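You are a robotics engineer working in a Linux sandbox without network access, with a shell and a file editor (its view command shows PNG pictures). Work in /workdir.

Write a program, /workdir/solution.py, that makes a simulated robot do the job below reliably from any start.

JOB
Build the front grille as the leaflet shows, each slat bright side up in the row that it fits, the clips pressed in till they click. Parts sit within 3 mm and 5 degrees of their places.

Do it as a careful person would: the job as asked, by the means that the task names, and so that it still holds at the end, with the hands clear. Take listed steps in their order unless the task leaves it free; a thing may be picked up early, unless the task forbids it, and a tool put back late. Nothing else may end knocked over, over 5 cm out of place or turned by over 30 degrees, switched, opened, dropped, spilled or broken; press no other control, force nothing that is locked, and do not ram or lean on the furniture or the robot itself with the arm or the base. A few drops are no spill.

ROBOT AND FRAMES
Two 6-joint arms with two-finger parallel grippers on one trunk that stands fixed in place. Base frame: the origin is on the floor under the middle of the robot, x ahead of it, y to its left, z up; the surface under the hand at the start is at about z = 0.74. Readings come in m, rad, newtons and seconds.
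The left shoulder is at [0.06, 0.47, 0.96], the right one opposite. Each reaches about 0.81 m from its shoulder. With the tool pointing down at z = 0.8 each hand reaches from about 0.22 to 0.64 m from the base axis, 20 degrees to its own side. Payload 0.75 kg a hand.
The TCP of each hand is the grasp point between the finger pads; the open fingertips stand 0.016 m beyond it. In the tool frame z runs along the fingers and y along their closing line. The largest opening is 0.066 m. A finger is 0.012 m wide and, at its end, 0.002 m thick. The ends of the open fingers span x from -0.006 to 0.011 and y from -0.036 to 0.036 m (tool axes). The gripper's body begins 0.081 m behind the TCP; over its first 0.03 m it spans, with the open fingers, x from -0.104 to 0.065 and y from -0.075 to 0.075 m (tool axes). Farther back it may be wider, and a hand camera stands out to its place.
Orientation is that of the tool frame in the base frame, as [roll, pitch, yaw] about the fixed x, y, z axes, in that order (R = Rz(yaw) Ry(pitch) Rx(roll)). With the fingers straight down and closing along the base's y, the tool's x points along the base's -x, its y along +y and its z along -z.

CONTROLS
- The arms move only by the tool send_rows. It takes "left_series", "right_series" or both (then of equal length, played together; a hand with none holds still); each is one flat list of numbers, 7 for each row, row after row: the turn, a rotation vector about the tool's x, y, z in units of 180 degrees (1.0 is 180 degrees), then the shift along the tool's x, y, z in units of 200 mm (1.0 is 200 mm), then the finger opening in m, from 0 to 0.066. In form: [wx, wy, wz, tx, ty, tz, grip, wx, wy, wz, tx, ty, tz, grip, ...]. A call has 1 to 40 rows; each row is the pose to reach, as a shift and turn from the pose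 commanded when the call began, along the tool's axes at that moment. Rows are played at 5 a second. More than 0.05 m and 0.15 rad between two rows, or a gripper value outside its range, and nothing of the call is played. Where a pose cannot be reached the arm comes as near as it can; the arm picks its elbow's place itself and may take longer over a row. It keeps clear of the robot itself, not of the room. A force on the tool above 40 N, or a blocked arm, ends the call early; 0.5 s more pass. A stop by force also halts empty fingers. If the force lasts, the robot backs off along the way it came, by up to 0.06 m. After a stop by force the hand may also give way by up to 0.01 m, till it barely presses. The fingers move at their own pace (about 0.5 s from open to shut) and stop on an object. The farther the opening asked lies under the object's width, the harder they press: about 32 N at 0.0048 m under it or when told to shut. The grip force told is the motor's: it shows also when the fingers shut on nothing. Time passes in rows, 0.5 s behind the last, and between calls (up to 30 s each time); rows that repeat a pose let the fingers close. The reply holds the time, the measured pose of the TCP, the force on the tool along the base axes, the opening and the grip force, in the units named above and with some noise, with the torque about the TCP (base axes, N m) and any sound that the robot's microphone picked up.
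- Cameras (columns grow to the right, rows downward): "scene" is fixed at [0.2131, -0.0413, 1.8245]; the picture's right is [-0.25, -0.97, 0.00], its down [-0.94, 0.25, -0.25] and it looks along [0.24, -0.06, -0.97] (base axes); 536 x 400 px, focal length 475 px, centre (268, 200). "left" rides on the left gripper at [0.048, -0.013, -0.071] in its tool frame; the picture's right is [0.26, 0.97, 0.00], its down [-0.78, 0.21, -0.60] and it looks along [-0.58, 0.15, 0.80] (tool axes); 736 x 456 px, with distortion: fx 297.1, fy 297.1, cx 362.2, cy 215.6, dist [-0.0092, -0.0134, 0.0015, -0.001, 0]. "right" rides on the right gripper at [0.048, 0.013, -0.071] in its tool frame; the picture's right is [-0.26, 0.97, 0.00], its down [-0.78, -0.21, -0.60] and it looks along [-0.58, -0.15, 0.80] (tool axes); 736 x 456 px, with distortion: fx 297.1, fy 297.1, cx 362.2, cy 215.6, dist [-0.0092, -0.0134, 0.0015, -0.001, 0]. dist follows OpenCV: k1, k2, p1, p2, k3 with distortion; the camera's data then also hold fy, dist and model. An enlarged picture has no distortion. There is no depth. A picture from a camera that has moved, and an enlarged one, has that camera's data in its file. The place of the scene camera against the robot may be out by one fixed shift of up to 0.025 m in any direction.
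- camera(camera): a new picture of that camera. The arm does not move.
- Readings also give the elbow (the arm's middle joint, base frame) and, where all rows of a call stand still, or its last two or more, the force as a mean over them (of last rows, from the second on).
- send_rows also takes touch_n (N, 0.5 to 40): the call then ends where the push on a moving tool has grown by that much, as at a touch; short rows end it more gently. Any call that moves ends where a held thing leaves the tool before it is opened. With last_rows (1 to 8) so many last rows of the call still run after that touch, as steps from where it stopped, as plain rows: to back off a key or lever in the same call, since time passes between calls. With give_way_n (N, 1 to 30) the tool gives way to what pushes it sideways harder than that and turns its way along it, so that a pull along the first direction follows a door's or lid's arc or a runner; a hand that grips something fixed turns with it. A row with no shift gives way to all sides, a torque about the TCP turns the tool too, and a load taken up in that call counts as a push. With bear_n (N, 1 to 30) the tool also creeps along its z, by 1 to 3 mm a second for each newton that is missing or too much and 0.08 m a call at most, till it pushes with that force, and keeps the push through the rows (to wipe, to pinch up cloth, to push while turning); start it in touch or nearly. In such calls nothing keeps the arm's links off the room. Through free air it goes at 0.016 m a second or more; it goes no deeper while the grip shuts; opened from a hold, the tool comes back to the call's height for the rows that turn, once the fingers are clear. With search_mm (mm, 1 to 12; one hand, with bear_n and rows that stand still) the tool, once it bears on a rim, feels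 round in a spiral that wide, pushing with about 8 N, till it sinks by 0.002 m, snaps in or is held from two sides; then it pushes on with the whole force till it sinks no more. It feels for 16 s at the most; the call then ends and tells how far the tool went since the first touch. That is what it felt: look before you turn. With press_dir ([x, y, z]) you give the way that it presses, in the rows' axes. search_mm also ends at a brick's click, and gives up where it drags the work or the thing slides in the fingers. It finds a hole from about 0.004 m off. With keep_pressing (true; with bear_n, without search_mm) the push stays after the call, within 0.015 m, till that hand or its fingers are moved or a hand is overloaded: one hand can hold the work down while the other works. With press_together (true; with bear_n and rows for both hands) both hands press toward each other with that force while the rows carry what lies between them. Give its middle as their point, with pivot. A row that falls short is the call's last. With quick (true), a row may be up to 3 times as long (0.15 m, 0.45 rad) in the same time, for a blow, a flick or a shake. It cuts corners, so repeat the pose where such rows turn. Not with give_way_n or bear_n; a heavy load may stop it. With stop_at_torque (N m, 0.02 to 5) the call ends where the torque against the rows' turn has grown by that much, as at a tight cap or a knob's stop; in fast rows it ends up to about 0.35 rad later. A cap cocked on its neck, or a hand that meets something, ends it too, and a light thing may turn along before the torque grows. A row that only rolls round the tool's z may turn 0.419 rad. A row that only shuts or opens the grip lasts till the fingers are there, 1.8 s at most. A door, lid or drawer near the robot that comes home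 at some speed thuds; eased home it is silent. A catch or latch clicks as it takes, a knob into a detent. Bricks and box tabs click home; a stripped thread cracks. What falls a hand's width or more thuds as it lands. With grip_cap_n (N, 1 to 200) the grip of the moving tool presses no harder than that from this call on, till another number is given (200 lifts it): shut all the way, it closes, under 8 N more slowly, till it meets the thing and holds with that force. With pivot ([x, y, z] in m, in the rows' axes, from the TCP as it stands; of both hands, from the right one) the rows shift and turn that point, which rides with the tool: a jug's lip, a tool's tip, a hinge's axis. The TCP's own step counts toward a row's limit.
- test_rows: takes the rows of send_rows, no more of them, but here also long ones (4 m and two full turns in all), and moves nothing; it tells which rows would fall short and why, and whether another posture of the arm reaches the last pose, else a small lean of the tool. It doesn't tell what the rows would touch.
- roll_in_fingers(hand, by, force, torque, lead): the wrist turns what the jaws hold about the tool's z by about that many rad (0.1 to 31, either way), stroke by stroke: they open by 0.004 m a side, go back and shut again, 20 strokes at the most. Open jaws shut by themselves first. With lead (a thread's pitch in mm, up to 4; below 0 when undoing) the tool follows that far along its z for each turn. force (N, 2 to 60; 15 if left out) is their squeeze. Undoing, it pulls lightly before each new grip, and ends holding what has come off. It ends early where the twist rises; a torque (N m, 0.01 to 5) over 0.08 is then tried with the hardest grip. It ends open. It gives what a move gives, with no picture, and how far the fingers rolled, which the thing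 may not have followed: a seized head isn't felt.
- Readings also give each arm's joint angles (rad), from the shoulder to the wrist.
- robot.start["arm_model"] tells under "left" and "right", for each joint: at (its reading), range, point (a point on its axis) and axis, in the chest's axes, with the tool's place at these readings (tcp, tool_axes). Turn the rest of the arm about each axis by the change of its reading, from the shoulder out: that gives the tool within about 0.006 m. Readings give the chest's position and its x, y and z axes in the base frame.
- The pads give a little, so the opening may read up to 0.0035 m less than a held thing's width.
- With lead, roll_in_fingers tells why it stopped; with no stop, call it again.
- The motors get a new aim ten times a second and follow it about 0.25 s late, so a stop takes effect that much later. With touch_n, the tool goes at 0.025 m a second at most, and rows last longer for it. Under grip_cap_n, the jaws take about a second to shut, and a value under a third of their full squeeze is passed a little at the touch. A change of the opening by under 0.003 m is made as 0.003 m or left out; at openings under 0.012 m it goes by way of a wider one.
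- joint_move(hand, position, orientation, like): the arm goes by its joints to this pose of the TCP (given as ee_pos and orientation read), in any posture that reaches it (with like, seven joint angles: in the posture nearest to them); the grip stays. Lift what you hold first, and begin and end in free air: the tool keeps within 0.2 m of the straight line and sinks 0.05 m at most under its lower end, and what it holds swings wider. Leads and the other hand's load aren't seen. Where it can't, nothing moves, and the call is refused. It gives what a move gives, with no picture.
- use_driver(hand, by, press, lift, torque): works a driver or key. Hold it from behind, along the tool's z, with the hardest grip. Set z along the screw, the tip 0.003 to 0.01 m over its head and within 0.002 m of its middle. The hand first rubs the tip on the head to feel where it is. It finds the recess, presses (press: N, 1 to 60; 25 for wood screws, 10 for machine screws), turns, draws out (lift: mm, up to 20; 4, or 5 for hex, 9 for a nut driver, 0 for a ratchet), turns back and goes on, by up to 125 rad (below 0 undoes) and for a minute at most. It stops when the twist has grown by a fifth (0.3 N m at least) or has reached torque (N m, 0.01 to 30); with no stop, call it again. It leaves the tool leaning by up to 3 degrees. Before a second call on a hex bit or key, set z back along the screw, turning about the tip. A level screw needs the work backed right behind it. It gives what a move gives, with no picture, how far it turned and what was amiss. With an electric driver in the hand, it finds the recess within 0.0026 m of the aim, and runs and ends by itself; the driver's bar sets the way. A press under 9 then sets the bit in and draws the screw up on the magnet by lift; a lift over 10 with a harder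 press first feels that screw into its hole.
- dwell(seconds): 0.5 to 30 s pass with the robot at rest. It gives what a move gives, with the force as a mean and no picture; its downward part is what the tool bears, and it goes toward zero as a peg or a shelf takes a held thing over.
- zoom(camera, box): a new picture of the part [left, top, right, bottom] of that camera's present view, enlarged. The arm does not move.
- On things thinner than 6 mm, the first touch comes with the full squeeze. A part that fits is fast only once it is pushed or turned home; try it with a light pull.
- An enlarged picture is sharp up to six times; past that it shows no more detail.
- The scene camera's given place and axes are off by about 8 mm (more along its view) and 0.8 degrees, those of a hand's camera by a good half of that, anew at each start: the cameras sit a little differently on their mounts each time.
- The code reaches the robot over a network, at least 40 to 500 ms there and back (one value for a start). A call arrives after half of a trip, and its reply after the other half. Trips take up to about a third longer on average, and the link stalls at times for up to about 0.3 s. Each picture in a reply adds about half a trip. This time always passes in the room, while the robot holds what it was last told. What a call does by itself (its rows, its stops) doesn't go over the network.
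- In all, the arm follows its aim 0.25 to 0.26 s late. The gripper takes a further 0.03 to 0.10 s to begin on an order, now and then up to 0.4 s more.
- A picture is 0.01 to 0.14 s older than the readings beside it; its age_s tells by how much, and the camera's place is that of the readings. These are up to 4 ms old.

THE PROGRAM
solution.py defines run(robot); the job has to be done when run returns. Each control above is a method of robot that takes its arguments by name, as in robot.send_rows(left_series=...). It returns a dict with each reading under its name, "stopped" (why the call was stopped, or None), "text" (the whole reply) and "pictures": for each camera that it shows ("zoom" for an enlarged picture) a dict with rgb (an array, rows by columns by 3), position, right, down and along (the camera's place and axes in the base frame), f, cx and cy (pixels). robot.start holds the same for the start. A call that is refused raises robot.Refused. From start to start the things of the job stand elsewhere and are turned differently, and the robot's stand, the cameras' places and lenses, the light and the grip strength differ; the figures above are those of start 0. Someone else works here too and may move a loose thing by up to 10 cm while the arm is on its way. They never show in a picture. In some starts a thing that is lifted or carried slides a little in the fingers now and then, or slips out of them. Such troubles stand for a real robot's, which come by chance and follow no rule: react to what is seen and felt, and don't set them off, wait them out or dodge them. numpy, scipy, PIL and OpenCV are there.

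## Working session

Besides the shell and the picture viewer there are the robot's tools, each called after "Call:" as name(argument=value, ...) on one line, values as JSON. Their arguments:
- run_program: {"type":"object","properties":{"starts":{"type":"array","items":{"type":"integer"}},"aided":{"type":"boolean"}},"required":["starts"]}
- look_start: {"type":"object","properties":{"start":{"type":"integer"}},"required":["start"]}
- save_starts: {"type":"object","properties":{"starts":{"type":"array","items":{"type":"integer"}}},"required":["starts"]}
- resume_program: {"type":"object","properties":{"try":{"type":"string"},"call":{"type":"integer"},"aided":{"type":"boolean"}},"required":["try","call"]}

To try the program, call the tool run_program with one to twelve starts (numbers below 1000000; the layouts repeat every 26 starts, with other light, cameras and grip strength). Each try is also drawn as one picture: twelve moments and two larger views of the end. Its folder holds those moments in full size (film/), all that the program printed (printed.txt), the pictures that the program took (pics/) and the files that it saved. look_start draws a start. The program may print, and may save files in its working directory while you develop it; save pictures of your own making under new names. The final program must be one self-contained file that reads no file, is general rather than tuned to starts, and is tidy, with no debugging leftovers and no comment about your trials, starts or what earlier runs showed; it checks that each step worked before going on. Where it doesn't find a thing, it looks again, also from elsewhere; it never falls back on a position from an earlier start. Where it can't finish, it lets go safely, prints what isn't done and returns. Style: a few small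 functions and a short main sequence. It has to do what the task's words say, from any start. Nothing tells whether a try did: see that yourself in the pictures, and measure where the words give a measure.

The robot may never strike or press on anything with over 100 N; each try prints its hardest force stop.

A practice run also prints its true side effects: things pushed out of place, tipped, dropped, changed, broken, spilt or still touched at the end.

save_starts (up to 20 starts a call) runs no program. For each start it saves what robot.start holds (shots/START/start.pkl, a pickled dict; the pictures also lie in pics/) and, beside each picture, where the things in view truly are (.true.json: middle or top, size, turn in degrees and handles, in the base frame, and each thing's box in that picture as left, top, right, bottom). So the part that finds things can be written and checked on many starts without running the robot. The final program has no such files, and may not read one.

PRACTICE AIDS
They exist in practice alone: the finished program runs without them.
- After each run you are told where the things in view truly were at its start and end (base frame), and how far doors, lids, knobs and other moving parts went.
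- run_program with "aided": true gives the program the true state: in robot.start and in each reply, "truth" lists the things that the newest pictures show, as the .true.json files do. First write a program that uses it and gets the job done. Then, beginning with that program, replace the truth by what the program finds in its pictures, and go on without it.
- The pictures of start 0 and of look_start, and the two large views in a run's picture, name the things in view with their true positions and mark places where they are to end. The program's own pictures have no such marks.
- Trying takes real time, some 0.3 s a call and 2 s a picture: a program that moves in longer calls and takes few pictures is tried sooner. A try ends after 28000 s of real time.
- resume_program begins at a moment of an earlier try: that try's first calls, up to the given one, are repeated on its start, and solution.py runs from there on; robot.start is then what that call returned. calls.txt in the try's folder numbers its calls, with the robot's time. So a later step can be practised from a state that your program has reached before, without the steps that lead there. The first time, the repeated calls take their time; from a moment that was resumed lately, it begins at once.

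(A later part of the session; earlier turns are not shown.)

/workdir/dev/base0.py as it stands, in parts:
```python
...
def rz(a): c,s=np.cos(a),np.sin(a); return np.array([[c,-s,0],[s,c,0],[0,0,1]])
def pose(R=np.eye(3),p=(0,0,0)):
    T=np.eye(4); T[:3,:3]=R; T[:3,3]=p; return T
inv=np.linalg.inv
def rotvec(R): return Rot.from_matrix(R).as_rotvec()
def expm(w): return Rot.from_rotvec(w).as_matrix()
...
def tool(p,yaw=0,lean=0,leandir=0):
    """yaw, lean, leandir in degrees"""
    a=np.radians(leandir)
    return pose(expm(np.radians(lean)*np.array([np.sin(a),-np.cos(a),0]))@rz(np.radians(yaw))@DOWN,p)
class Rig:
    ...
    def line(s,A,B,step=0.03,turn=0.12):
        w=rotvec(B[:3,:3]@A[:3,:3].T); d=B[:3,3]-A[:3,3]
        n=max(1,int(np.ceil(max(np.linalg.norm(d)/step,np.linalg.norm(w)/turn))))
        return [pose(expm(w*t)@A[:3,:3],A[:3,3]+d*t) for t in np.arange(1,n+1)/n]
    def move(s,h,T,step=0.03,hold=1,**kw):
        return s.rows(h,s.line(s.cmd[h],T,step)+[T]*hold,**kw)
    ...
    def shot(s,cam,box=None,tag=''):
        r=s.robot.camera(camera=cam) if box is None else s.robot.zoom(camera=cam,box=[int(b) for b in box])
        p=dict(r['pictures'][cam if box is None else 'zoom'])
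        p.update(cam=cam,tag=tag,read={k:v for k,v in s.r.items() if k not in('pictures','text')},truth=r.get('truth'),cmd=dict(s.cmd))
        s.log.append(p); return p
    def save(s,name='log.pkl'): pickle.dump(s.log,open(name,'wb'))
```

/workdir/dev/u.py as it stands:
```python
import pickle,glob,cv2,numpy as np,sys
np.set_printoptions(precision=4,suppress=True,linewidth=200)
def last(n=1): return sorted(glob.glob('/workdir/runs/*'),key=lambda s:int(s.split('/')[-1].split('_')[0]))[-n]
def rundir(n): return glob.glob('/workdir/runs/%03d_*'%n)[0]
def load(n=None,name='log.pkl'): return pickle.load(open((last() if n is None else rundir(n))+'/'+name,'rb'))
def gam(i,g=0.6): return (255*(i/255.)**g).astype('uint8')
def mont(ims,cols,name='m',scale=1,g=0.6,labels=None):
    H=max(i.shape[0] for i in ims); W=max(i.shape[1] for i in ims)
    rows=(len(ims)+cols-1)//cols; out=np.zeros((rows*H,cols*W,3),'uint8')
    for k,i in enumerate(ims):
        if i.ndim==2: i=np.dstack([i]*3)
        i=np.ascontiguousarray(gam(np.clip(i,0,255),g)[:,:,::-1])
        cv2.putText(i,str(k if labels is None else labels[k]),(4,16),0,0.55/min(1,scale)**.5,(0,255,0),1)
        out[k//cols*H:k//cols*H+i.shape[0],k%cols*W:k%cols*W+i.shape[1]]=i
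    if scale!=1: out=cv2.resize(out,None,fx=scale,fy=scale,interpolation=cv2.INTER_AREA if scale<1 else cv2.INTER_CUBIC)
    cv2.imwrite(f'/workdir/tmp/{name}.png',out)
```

View /workdir/tmp/a.png

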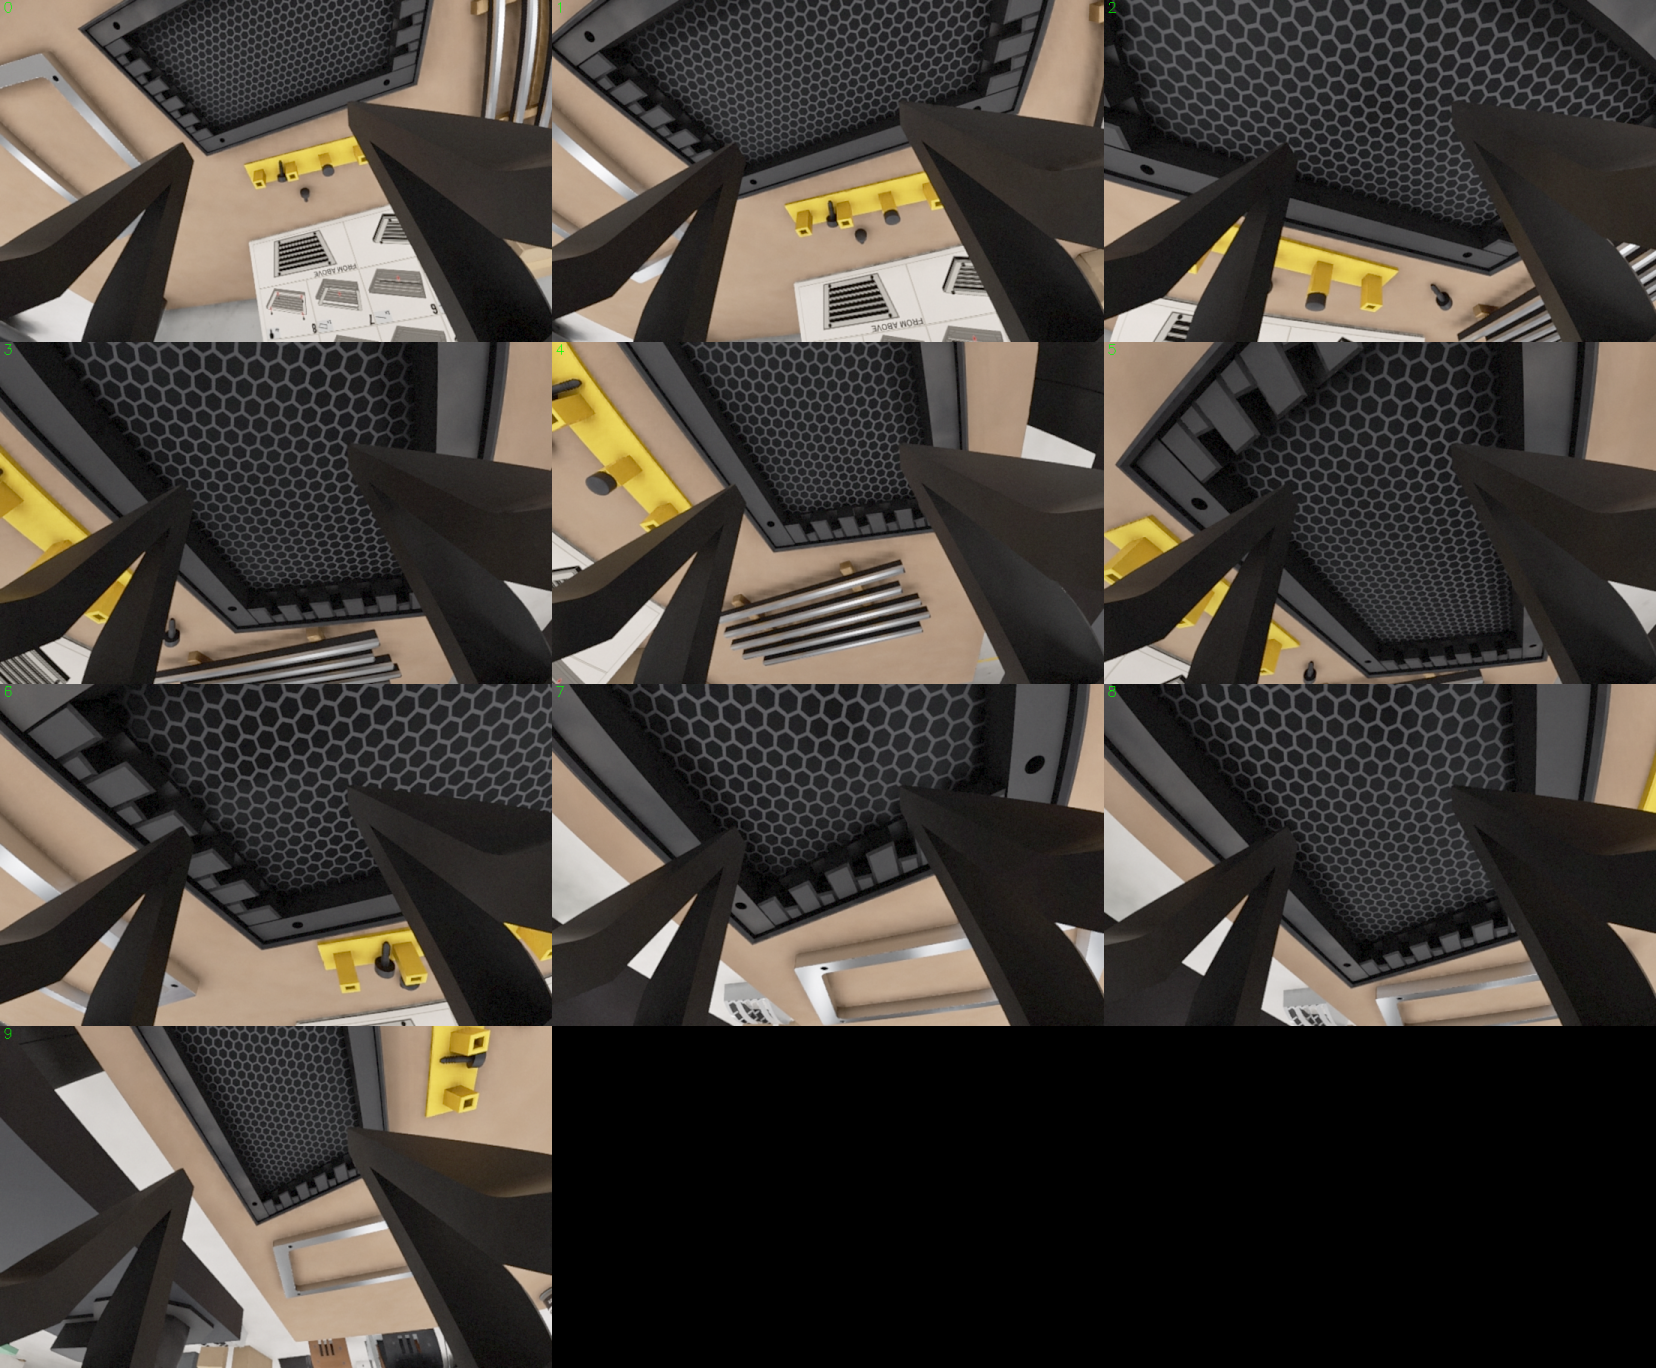

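View /workdir/tmp/b.png

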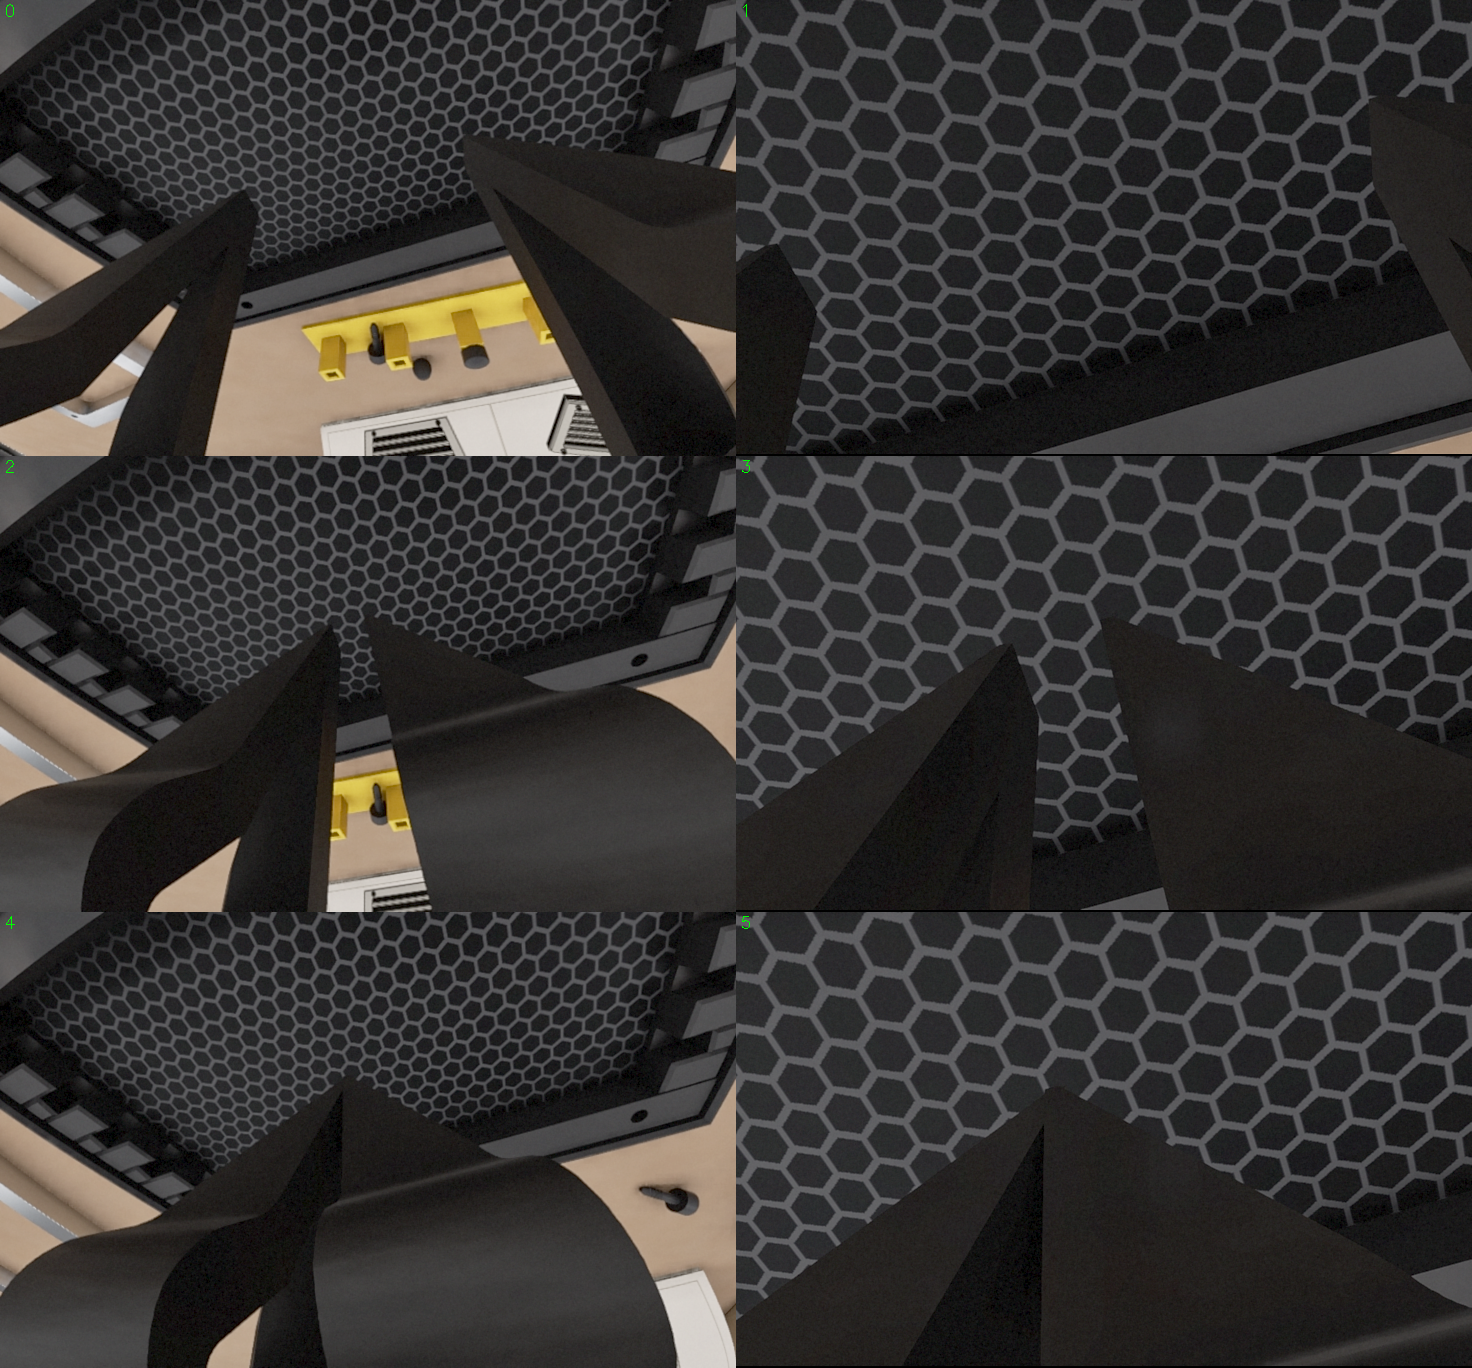

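```bash
cd /workdir/dev; cat > cam0.py <<'EOF'
from base0 import *
class Cam:
    def __init__(s,p):
        R=np.array([p['right'],p['down'],p['along']]).T
        U,_,V=np.linalg.svd(R); s.T=pose(U@V,p['position']); s.T0=s.T.copy()
        s.f=p['f']; s.c=np.array([p['cx'],p['cy']]); s.dist=np.array(p.get('dist',np.zeros(5)),float); s.rgb=p['rgb']; s.p=p
        s.gray=s.rgb.astype('float32').mean(2)
    def pix(s,X):
        z=np.maximum(X[...,2],1e-4); x=X[...,0]/z; y=X[...,1]/z
        k1,k2,p1,p2,_=s.dist; r2=np.minimum(x*x+y*y,3.); d=1+k1*r2+k2*r2*r2
        return np.stack([x*d+2*p1*x*y+p2*(r2+2*x*x),y*d+p1*(r2+2*y*y)+2*p2*x*y],-1)*s.f+s.c-PIX
    def proj(s,P,T=None):
        T=s.T if T is None else T
        return s.pix((np.asarray(P)-T[:3,3])@T[:3,:3])
    def rays(s,uv):
        uv=np.asarray(uv,float); X=np.concatenate([(uv-s.c+PIX)/s.f,np.ones(uv.shape[:-1]+(1,))],-1)
        for i in range(8): X[...,:2]+=(uv-s.pix(X))/s.f
        return X
    def back(s,uv,z,T=None):
        T=s.T if T is None else T
        d=s.rays(uv)@T[:3,:3].T
        return T[:3,3]+d*((z-T[2,3])/d[...,2:])
    def ortho(s,x0,x1,y0,y1,z,res,T=None,img=None):
        X,Y=np.meshgrid(np.arange(x0,x1,res),np.arange(y1,y0,-res))
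        uv=s.proj(np.stack([X,Y,0*X+z],-1),T).astype('float32')
        return cv2.remap(s.rgb if img is None else img,uv[...,0],uv[...,1],cv2.INTER_LINEAR)
PIX=0.5
def grid(im,x0,y1,res,step=0.01):
    im=im.copy()
    for x in np.arange(np.ceil(x0/step)*step,x0+im.shape[1]*res,step):
        u=int(round((x-x0)/res)); im[:8,u:u+1]=(0,255,0); im[::10,u:u+1]=(0,255,0)
        if round(x/step)%2==0: cv2.putText(im,'%d'%round(x*1000),(u-12,22),0,0.35,(255,255,0),1)
    for y in np.arange(np.floor(y1/step)*step,y1-im.shape[0]*res,-step):
        v=int(round((y1-y)/res)); im[v:v+1,::10]=(0,255,0)
        cv2.putText(im,'%d'%round(y*1000),(2,v+4),0,0.35,(255,255,0),1)
    return im
EOF
python3 -c "
from u import *
from cam0 import *
L=load(6)
F=pose(rz(np.radians(94)),[0.389,-0.15,0.74])
ims=[]
for i in (1,2):
    c=Cam(L[i]); T=inv(F)@c.T
    ims.append(c.ortho(-0.24,0.24,-0.14,0.14,0.025,0.0003,T))
im=np.maximum(*ims)
mont([grid(gam(im,0.5),-0.24,0.14,0.0003)],1,'a',g=1)
"
```

```text
(no output)
```

View /workdir/tmp/a.png

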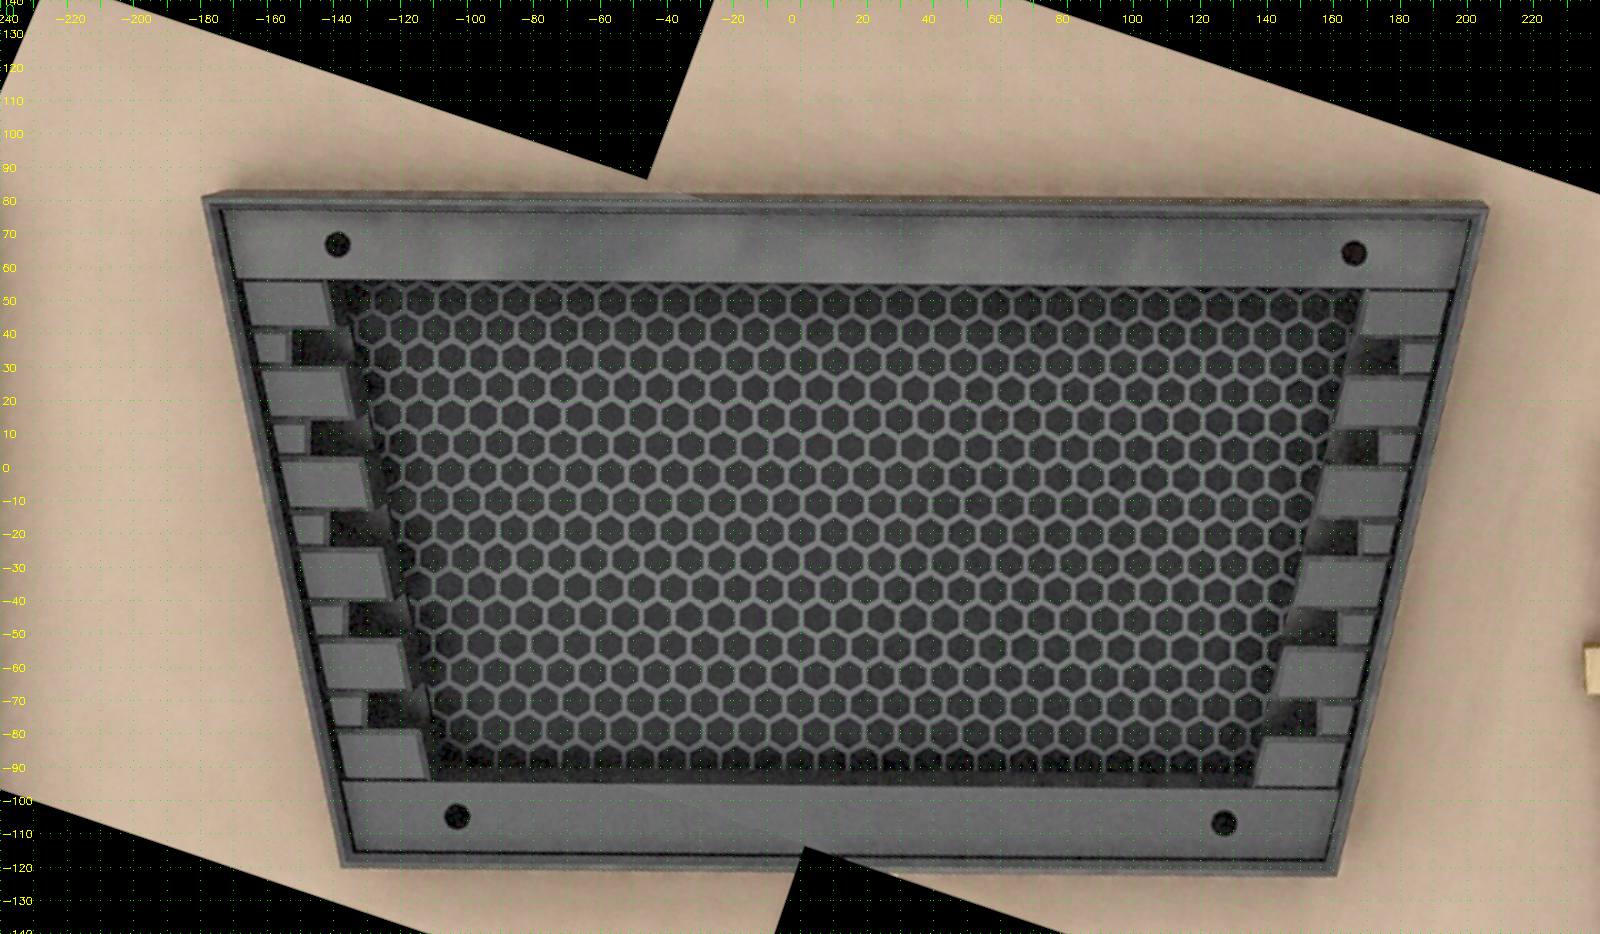

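```bash
cd /workdir/dev; cat > lat0.py <<'EOF'
from cam0 import *
from scipy.optimize import least_squares
from scipy.spatial import cKDTree
def moved(T,x): return pose(expm(x[:3])@T[:3,:3],T[:3,3]+x[3:])
A=0.0098; B=A*np.sqrt(3)/2; ZF=0.004
def hextpl(res,n):
    X,Y=np.meshgrid(np.arange(-n,n+1)*res,np.arange(-n,n+1)*res)
    d=np.min([np.abs(X-cx*A-(cy%2)*A/2)*0+np.max([np.abs((X-cx*A-(cy%2)*A/2)*np.cos(a)+(Y-cy*B)*np.sin(a)) for a in (0,np.pi/3,2*np.pi/3)],0) for cx in range(-2,3) for cy in range(-2,3)],0)
    return cv2.GaussianBlur(np.clip((d-A/2+0.0007)/res+0.5,0,1).astype('float32'),(0,0),1.2)
def cells(c,T,thr=0.55,res=0.0005):
    im=c.ortho(-0.2,0.2,-0.12,0.12,ZF,res,T,np.log(c.gray+8))
    n=12; t=hextpl(res,n)
    s=cv2.matchTemplate(cv2.GaussianBlur(im,(0,0),0.8),t,cv2.TM_CCOEFF_NORMED)
    v,u=np.nonzero((s==cv2.dilate(s,np.ones((11,11))))&(s>thr))
    k=(u>0)&(v>0)&(u<s.shape[1]-1)&(v<s.shape[0]-1); u,v=u[k],v[k]
    du=0.5*(s[v,u+1]-s[v,u-1])/(2*s[v,u]-s[v,u+1]-s[v,u-1]+1e-9); dv=0.5*(s[v+1,u]-s[v-1,u])/(2*s[v,u]-s[v+1,u]-s[v-1,u]+1e-9)
    P=np.stack([-0.2+(u+du+n)*res,0.12-(v+dv+n)*res,0*du+ZF],1)
    return P,s[v,u]
def grow(P):
    tree=cKDTree(P[:,:2]); steps=np.array([[1,0],[-1,0],[.5,1],[-.5,1],[.5,-1],[-.5,-1]]); best={}; seen=set()
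    D,N=tree.query(P[:,None,:2]+steps*[A,B])
    for s in range(len(P)):
        if s in seen: continue
        idx={s:np.zeros(2)}; Q=[s]
        for i in Q:
            for k in range(6):
                if D[i,k]<0.0022 and N[i,k] not in idx: idx[N[i,k]]=idx[i]+steps[k]; Q.append(N[i,k])
        seen|=set(idx)
        if len(idx)>len(best): best=idx
    return np.array(list(best)),np.array(list(best.values()))
def snap(P,o):
    j=np.round((P[:,1]-o[1])/B); i=np.round((P[:,0]-o[0])/A-j%2/2)+j%2/2
    return np.stack([i*A+o[0],j*B+o[1],0*i+ZF],1)
def pnp(c,T,P,uv):
    r=least_squares(lambda x:(c.proj(P,moved(T,x))-uv).ravel(),np.zeros(6),loss='soft_l1',f_scale=0.5,x_scale=0.01)
    return moved(T,r.x),r.fun.reshape(-1,2)
def lattice(c,T,o=(0,0)):
    P,s=cells(c,T,0.45); k,ij=grow(P)
    M=np.c_[ij*[A,B],0*ij[:,0]+ZF]; M[:,:2]+=snap((P[k]-M).mean(0)[None],o)[0,:2]
    T,e=pnp(c,T,M,c.proj(P[k],T))
    for it in range(2):
        P,s=cells(c,T,0.7); M=snap(P,o); k=np.linalg.norm(M-P,axis=1)<0.0015
        T,e=pnp(c,T,M[k],c.proj(P[k],T))
    return T,M[k],c.proj(M[k],T)-e,e
EOF
python3 -c "
from u import *
from lat0 import *
L=load(6)
F=pose(rz(np.radians(94)),[0.389,-0.15,0.74])
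ims=[]
for p in [p for p in L if p['tag']=='r']:
    c=Cam(p); T0=inv(F)@c.T
    t=time.time(); T,M,uv,e=lattice(c,T0)
    print(len(M),e.std(0),(T-T0)[:3,3]*1000,np.degrees(rotvec(T[:3,:3]@T0[:3,:3].T)),round(time.time()-t,2))
    im=gam(c.ortho(-0.2,0.2,-0.12,0.12,ZF,0.0005,T),0.5); Q=c.back(uv,ZF,T)
    for m,q in zip(M,Q):
        a=np.array([m[0]+0.2,0.12-m[1]])/0.0005; b=a+(q-m)[:2]*[1,-1]/0.0005*30
        cv2.line(im,a.astype(int),b.astype(int),(255,255,0),1); cv2.circle(im,a.astype(int),1,(255,0,0))
    ims.append(im)
mont(ims[:4],2,'a',g=1)
"
```

```text
296 [0.6451 0.3773] [  0.0948 -16.2235  -5.4208] [ 3.0073 -0.8725 -2.2293] 0.17
282 [0.9176 0.4392] [ 3.1372 -9.6489 -5.8577] [ 2.4628 -0.6498 -2.2445] 0.09
228 [1.1796 0.4834] [  4.4177 -10.2562  -6.0529] [ 1.7847  0.7501 -3.2635] 0.1
253 [1.0923 0.8355] [ 4.9433  4.1613 -9.5592] [ 0.614  -0.6754 -2.7012] 0.09
215 [0.82   0.6279] [  0.8162   4.2387 -11.7112] [ 0.5544 -1.7497 -2.7795] 0.09
383 [0.9025 0.7873] [ 15.3567   3.4758 -10.0284] [ 0.6968 -0.5005 -2.5369] 0.09
156 [0.9746 0.5942] [ 4.1308 -5.2573 -7.1522] [ 1.7641 -0.5748 -2.2621] 0.08
114 [1.262  0.7146] [  0.8853  -2.5797 -10.6828] [ 0.644   1.4335 -3.0118] 0.09
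251 [1.0973 0.9137] [-9.1233 -0.4609 -9.4404] [-0.1897  0.9397 -2.5102] 0.09
270 [0.608  0.5001] [  6.9617   1.6996 -13.5059] [-0.5051  2.2137 -2.5536] 0.09
```

View /workdir/tmp/a.png

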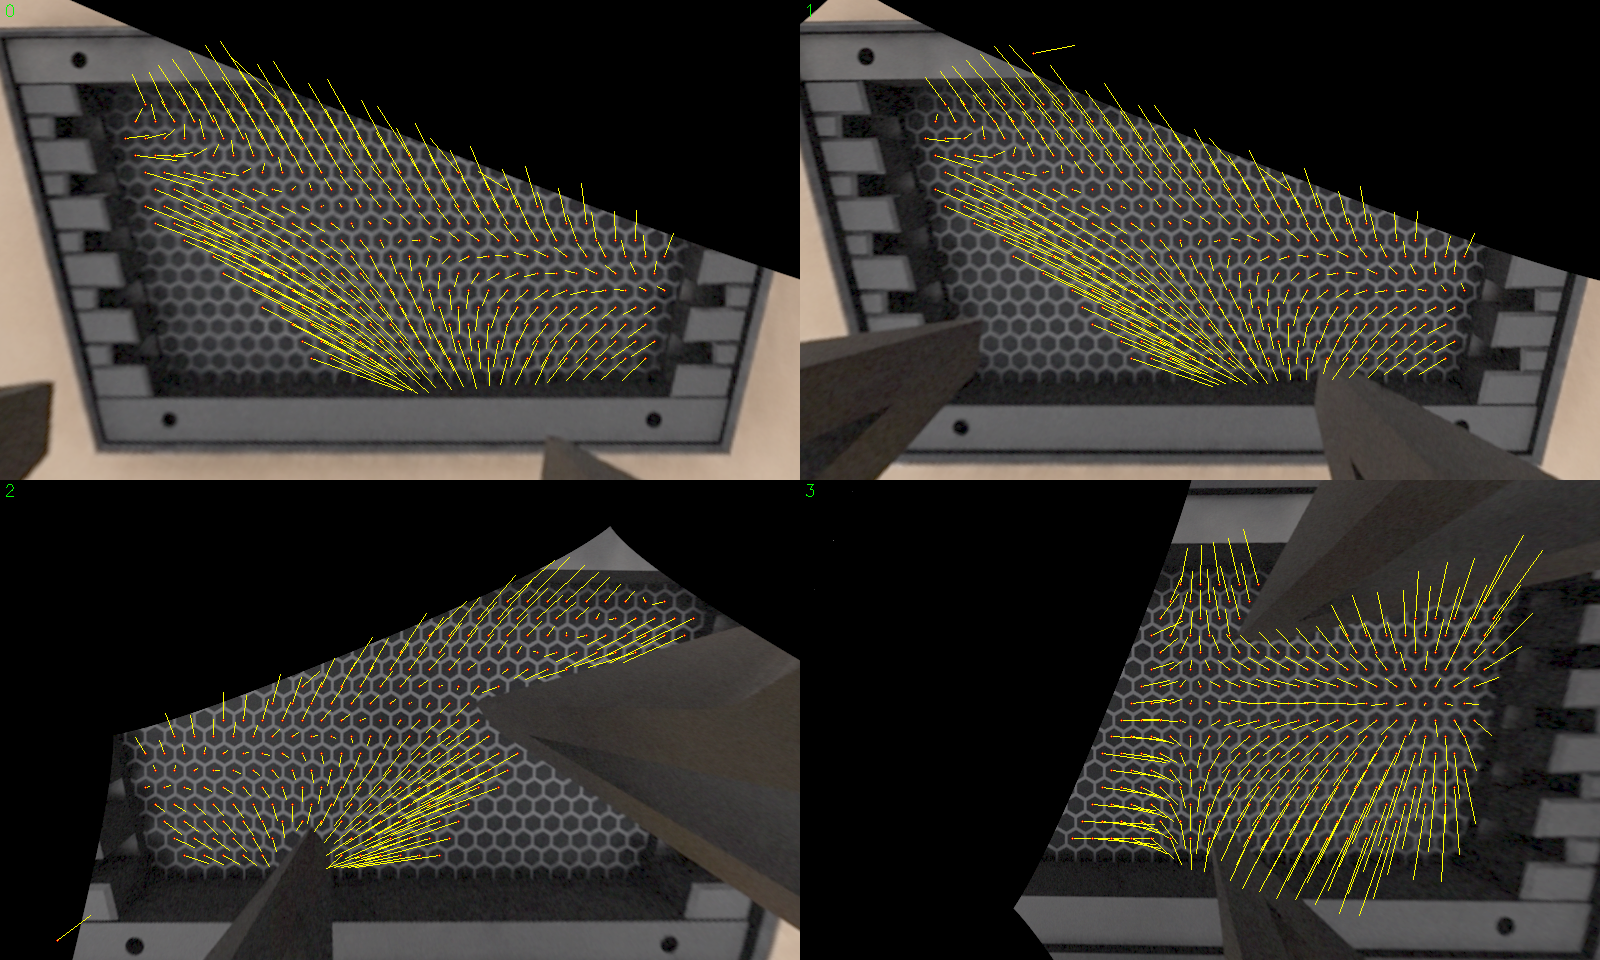

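```bash
cd /workdir/dev; python3 -c "
from u import *
from lat0 import *
import lat0
L=load(6)
F=pose(rz(np.radians(94)),[0.389,-0.15,0.74])
D=[]
for p in [p for p in L if p['tag']=='r']:
    c=Cam(p); T0=inv(F)@c.T
    P,s=cells(c,T0,0.6); k,ij=grow(P)
    M=np.c_[ij*[A,B],0*ij[:,0]+ZF]; M[:,:2]+=snap((P[k]-M).mean(0)[None],(0,0))[0,:2]
    D.append((c,T0,M,c.proj(P[k],T0)))
def res(x,n):
    o=[]
    for i,(c,T0,M,uv) in enumerate(D):
        if n>1: c.f=297.1+x[1]*100; c.c=np.array([362.2,215.6])+x[2:4]*100
        if n>4: c.dist=np.r_[np.array(c.p['dist'])[:4]+x[4:8],0]
        o.append((c.proj(M*[1,1+x[0],1],moved(T0,x[8+6*i:14+6*i]))-uv).ravel())
    return np.concatenate(o)
for n in (1,4,8):
    r=least_squares(res,np.zeros(68),args=(n,),loss='soft_l1',f_scale=0.3,x_scale=0.01)
    print(r.x[:8],r.fun.std(),np.median(abs(r.fun)))
    if n==1: print(r.x[8:].reshape(-1,6)*np.r_[[57.3]*3,[1000]*3])
"
```

```text
[ 0.0282 -0.0177  0.0034 -0.0264 -0.0201 -0.0037  0.0132 -0.0197] 0.14322396673153023 0.032190590590317925
[[  0.4149   0.1355  -2.6766   6.1304  -2.5623  -5.7061]
 [  0.4268   0.1145  -2.7189   6.5049  -2.2515  -6.3371]
 [  0.4033   0.118   -2.7235   7.6246   1.6405  -6.3078]
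 [  0.4442   0.1289  -2.7268   5.8999   4.9245  -6.7839]
 [  0.4408   0.1819  -2.6977   6.3755   4.8542  -6.226 ]
 [  0.4267   0.1456  -2.7578  15.3825   4.9828  -6.9629]
 [  0.4347   0.1672  -2.7293   6.0782  -1.8092  -7.0616]
 [  0.4769   0.17    -2.7601  -0.9731  -2.2291  -7.5743]
 [  0.4232   0.1832  -2.7363 -10.1902  -2.1742  -7.22  ]
 [  0.3572   0.2238  -2.6886  -0.8711  -2.4669  -6.517 ]]
[ 0.0282 -0.0113 -0.0004 -0.0108  0.0012 -0.0115 -0.0061  0.0234] 0.14179457510537716 0.031664133514588855
[ 0.0282  0.0043  0.0014  0.0027 -0.0001 -0.0002  0.0001  0.0002] 0.1411114351568448 0.03137766354312532
```

```bash
cd /workdir/dev; sed -i 's/^A=0.0098; B=A\*np.sqrt(3)\/2/A=0.0098; B=A*0.8904/' lat0.py; python3 -c "
from u import *
from lat0 import *
L=load(6)
F=pose(rz(np.radians(94)),[0.389,-0.15,0.74])
D=[]
for p in [p for p in L if p['tag']=='r']:
    c=Cam(p); T0=inv(F)@c.T
    T,M,uv,e=lattice(c,T0); D.append((c,T,T0))
# find holes
def holes(c,T,z):
    res=0.0002; im=c.ortho(-0.2,0.2,-0.12,0.12,z,res,T,np.log(c.gray+8))
    X,Y=np.meshgrid(np.arange(-30,31)*res,np.arange(-30,31)*res); t=np.clip((np.hypot(X,Y)-0.0037)/res/2+.5,0,1).astype('float32')
    s=cv2.matchTemplate(im,t,cv2.TM_CCOEFF_NORMED)
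    v,u=np.nonzero((s==cv2.dilate(s,np.ones((31,31))))&(s>0.8))
    return np.stack([-0.2+(u+30)*res,0.12-(v+30)*res,0*u+z,s[v,u]],1)
for c,T,T0 in D:
    print(T[:3,3]*1000,(T-T0)[:3,3]*1000,[list(np.round(h[:2]*1000,1).tolist()) for h in holes(c,T,0.022)])
"
```

```text
[ 19.4448  44.8066 304.3394] [ 6.1208 -2.3789 -5.7606] [[-149.4, 89.0], [-111.4, -83.8], [120.8, -83.8]]
[ 21.6315  42.0867 209.3547] [ 6.5007 -2.2658 -6.3453] [[-150.0, 89.2], [-111.8, -84.2]]
[-15.5307  44.4843 126.7709] [ 7.6387  1.6638 -6.3291] [[-112.4, -85.4], [123.0, -85.4]]
[-42.341   19.131  126.0894] [ 5.886   4.9322 -6.8106] [[123.6, -85.0]]
[  4.2798  16.9408 196.2144] [ 6.3496  4.9672 -6.2856] [[121.6, -84.0]]
[-130.2      27.5915  120.3272] [15.3774  4.9815 -7.0728] [[174.0, 90.0], [-99.8, -85.2], [135.8, -85.2]]
[-77.0576  52.9519 120.885 ] [ 6.0271 -1.7771 -7.115 ] [[-111.2, -85.8]]
[-52.4138 -10.471  119.7054] [-0.9933 -1.9371 -7.4946] [[-150.2, 90.8], [-5.2, 79.8], [-4.8, 79.8], [-4.8, 79.0], [-5.2, 78.2], [-4.6, 78.2], [-17.4, 55.0], [-18.4, 52.6], [-17.4, 51.4], [-17.0, 47.8], [-18.4, 44.4], [-23.8, 40.2], [-40.2, -19.6], [-40.2, -21.0], [-39.0, -22.4], [-39.0, -23.0], [-40.2, -27.8], [-40.4, -29.4], [-40.2, -29.4], [-39.0, -30.4], [-52.8, -30.8], [-40.4, -30.8], [-40.2, -31.0], [-52.2, -31.4], [-41.8, -31.6], [-111.8, -84.4]]
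[ 34.5818 -17.7508 124.9306] [-10.1349  -2.0933  -7.2694] [[-162.2, 91.0], [80.0, 68.2], [80.0, 67.0], [79.8, 66.6], [78.6, 65.6], [78.6, 65.4], [79.2, 64.6], [79.6, 62.6], [79.0, 62.4], [76.8, 62.2], [78.8, 62.2], [79.8, 62.2], [79.6, 61.8], [80.2, 61.8], [78.8, 61.4], [79.6, 61.4], [79.8, 61.4], [80.0, 61.4], [80.2, 61.4], [78.2, 60.8], [79.8, 60.8], [66.4, 38.4], [67.2, 38.4], [67.8, 38.0], [68.8, 38.0], [68.6, 37.8], [69.6, 37.4], [65.6, 35.6], [66.0, 35.0], [66.4, 35.0], [64.2, 34.4], [73.2, 34.4], [65.2, 34.2], [73.2, 33.2], [63.6, 33.0], [66.0, 32.8], [68.6, 31.4], [70.2, 31.4], [70.2, 31.2], [66.0, 30.6], [67.2, 30.6], [68.4, 30.6], [68.8, 30.6], [67.2, 30.4], [67.8, 30.0], [68.6, 30.0], [67.8, 29.8], [65.6, 29.4], [67.2, 29.4], [68.6, 29.4], [69.6, 29.4], [20.2, -81.2], [27.0, -81.2], [29.2, -82.2], [30.0, -82.4], [33.2, -82.4], [29.2, -82.6], [19.6, -83.0], [30.4, -83.0], [30.0, -83.8], [30.4, -84.0], [28.8, -84.2], [29.2, -84.2], [29.8, -84.2], [33.0, -84.2], [40.0, -84.4], [28.8, -85.6], [23.0, -85.8], [27.0, -85.8], [29.0, -85.8], [29.2, -85.8], [30.4, -85.8], [34.2, -85.8], [28.8, -86.6], [29.0, -86.6], [40.0, -87.6], [33.4, -88.2], [32.2, -88.4], [33.0, -88.4], [39.8, -89.2], [40.0, -89.2], [29.8, -89.4], [29.8, -90.0], [33.0, -90.0]]
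[ 44.6589 -18.1714 261.8679] [-0.8419 -2.2587 -6.5321] [[97.8, 112.0], [97.8, 111.4], [95.8, 107.8], [95.8, 105.4], [95.8, 102.2], [-149.8, 89.8], [85.0, 82.4], [85.4, 82.4], [83.4, 78.0], [79.8, 29.6], [78.2, 29.2], [78.8, 29.2], [79.2, 29.2], [78.4, 26.0], [71.2, 23.6], [77.2, 22.8], [79.2, 22.8], [71.2, 20.4], [75.8, 19.6], [80.0, 19.4]]
```

```bash
cd /workdir/dev; cat > e1.py <<'EOF'
from u import *
from lat0 import *
L=load(6)
F=pose(rz(np.radians(94)),[0.389,-0.15,0.74])
D=[]
for i,p in enumerate([p for p in L if p['tag']=='r']):
    c=Cam(p); T0=inv(F)@c.T
    T,M,uv,e=lattice(c,T0); T[0,3]+={5:-A,8:A}.get(i,0); D.append((c,T,T0))
def hole(c,T,p):
    res=0.0001; im=c.ortho(p[0]-0.009,p[0]+0.009,p[1]-0.009,p[1]+0.009,p[2],res,T,c.gray)
    X,Y=np.meshgrid(np.arange(-55,56)*res,np.arange(-55,56)*res); t=np.clip((np.hypot(X,Y)-0.0037)/res/4+.5,0,1).astype('float32')
    s=cv2.matchTemplate(im,t,cv2.TM_CCOEFF_NORMED); v,u=np.unravel_index(s.argmax(),s.shape)
    return np.array([p[0]-0.009+(u+55)*res,p[1]+0.009-(v+55)*res,p[2]]),s.max()
if __name__=='__main__':
  for h in ([-0.15,0.089,0.022],[-0.112,-0.084,0.022],[0.122,-0.084,0.022],[0.16,0.089,0.022]):
    obs=[]
    for c,T,T0 in D:
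        q,s=hole(c,T,h)
        if s>0.8: obs.append((c,T,c.proj(q,T)))
    if len(obs)>1:
        r=least_squares(lambda x:np.concatenate([c.proj(x,T)-uv for c,T,uv in obs]),h,x_scale=0.001)
        print(len(obs),r.x*1000,r.fun.round(2))
EOF
python3 e1.py
```

```text
5 [-148.0775   88.6634   24.1537] [ 0.03 -0.02 -0.06  0.03 -0.12  0.08  0.07 -0.16  0.15 -0.02]
6 [-110.3693  -82.7952   24.1652] [ 0.01 -0.02  0.02  0.05  0.1   0.15 -0.15  0.06 -0.01  0.04 -0.2   0.02]
5 [120.1985 -82.8666  24.0373] [ 0.04  0.08  0.09 -0.09 -0.11 -0.11 -0.07 -0.01  0.14  0.13]
```

```bash
cd /workdir/dev; sed -i 's/^A=0.0098; B=A\*0.8904/A=0.009715; B=A*0.8904; O=(-A\/2,-B\/3)/; s/def lattice(c,T,o=(0,0))/def lattice(c,T,o=O)/' lat0.py
cat base0.py - > ../solution.py <<'EOF'
def run(robot):
    g=Rig(robot); h='right'
    g.move('left',tool([0.22,0.62,1.1],0))
    for p,yaw in (([0.39,-0.33,0.795],90),([0.39,-0.27,0.795],90),([0.36,-0.30,0.795],0),([0.42,-0.30,0.795],0),([0.39,-0.30,0.795],-90),([0.39,-0.03,0.795],-90),([0.39,-0.03,0.795],0)):
        g.move(h,tool(p,yaw)); g.shot(h,tag='r')
        for box in ([0,0,368,228],[184,0,552,228],[368,0,736,228],[240,40,490,195]): g.shot(h,box,tag='z')
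    g.save()
EOF
```

```text
(no output)
```

Call:
run_program(starts=[0], aided=true)

```text
start 0: the program ran to its end; ended at 40 s after 43 calls; force stops 0; side effects: none; picture: runs/007_start0/film.png
truly, at the start (base frame, m): grille frame middle [0.389, -0.15, 0.755], turned 94.0 degrees; shortest grille slat middle [0.495, 0.14, 0.76], turned 6.0 degrees; short grille slat middle [0.482, 0.259, 0.76], turned 6.0 degrees; medium grille slat middle [0.5, 0.1, 0.76], turned 6.0 degrees; long grille slat middle [0.491, 0.18, 0.76], turned 6.0 degrees; longest grille slat middle [0.486, 0.22, 0.76], turned 6.0 degrees; grille surround middle [0.455, -0.505, 0.747], turned -176.0 degrees; push clip middle [0.567, 0.02, 0.747], turned -119.0 degrees; push clip middle [0.57, -0.123, 0.766], turned -90.0 degrees; push clip middle [0.57, -0.195, 0.752], turned 171.0 degrees; push clip middle [0.646, -0.171, 0.747], turned -7.0 degrees; slat rest middle [0.491, 0.18, 0.746], turned 6.0 degrees; clip stand middle [0.57, -0.15, 0.757], turned -90.0 degrees
truly, at the end (base frame, m): grille frame middle [0.389, -0.15, 0.755], turned 94.0 degrees; shortest grille slat middle [0.495, 0.14, 0.76], turned 6.0 degrees; short grille slat middle [0.482, 0.259, 0.76], turned 6.0 degrees; medium grille slat middle [0.5, 0.1, 0.76], turned 6.0 degrees; long grille slat middle [0.491, 0.18, 0.76], turned 6.0 degrees; longest grille slat middle [0.486, 0.22, 0.76], turned 6.0 degrees; grille surround middle [0.455, -0.505, 0.747], turned -176.0 degrees; push clip middle [0.567, 0.02, 0.747], turned -119.0 degrees; push clip middle [0.57, -0.123, 0.766], turned -90.0 degrees; push clip middle [0.57, -0.195, 0.752], turned 171.0 degrees; push clip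 middle [0.646, -0.171, 0.747], turned -7.0 degrees; clip stand middle [0.57, -0.15, 0.757], turned -90.0 degrees; slat rest middle [0.491, 0.18, 0.746], turned 6.0 degrees; leaflet middle [0.824, -0.105, 0.873], turned -84.0 degrees
```

```bash
cd /workdir/dev; cat > e2.py <<'EOF'
from u import *
from lat0 import *
L=load(7)
F=pose(rz(np.radians(94)),[0.389,-0.15,0.74])
D=[]
for i,p in enumerate(L):
    c=Cam(p); T0=inv(F)@c.T
    if p['tag']=='r':
        T1=moved(T0,np.r_[np.radians([0.43,0.15,-2.72]),0.001,-0.002,-0.007])
        try: T,M,uv,e=lattice(c,T1)
        except Exception: T=T1; M=[]
        if __name__=='__main__': print(len(M),T[:3,3]*1000,(T-T0)[:3,3]*1000,np.degrees(rotvec(T[:3,:3]@T0[:3,:3].T)))
    D.append((c,T))
if __name__=='__main__':
    ims=[grid(gam(D[i][0].ortho(-0.2,-0.115,-0.045,0.07,0.024,0.00011,D[i][1]),0.45),-0.2,0.07,0.00011) for i in (2,12)]
    mont(ims,2,'a',g=1)
EOF
python3 e2.py
```

```text
390 [-220.968    29.1844  121.5661] [ 2.3546  1.6391 -8.3339] [ 0.4896  0.0306 -2.7369]
411 [-167.2133   26.7425  119.6175] [ 1.8579  1.7879 -8.2825] [ 0.4809  0.0747 -2.7311]
102 [-127.4478   81.1804  115.8272] [ 1.7453 -5.1419 -7.8728] [ 0.4534  0.124  -2.7355]
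74 [-132.4856   24.3515  118.5468] [ 2.4723 -5.335  -8.1532] [ 0.4417  0.0755 -2.7187]
44 [-98.8584 -12.8979 112.7869] [ 4.6378 -5.0985 -8.7131] [ 0.479   0.2642 -2.7229]
396 [167.3452 -30.7104 116.1309] [ 4.1646 -4.664  -7.7691] [ 0.3642  0.2145 -2.7107]
217 [135.5309  31.0447 118.3501] [ 1.5972 -4.9001 -7.2499] [ 0.3519  0.1661 -2.7062]
```

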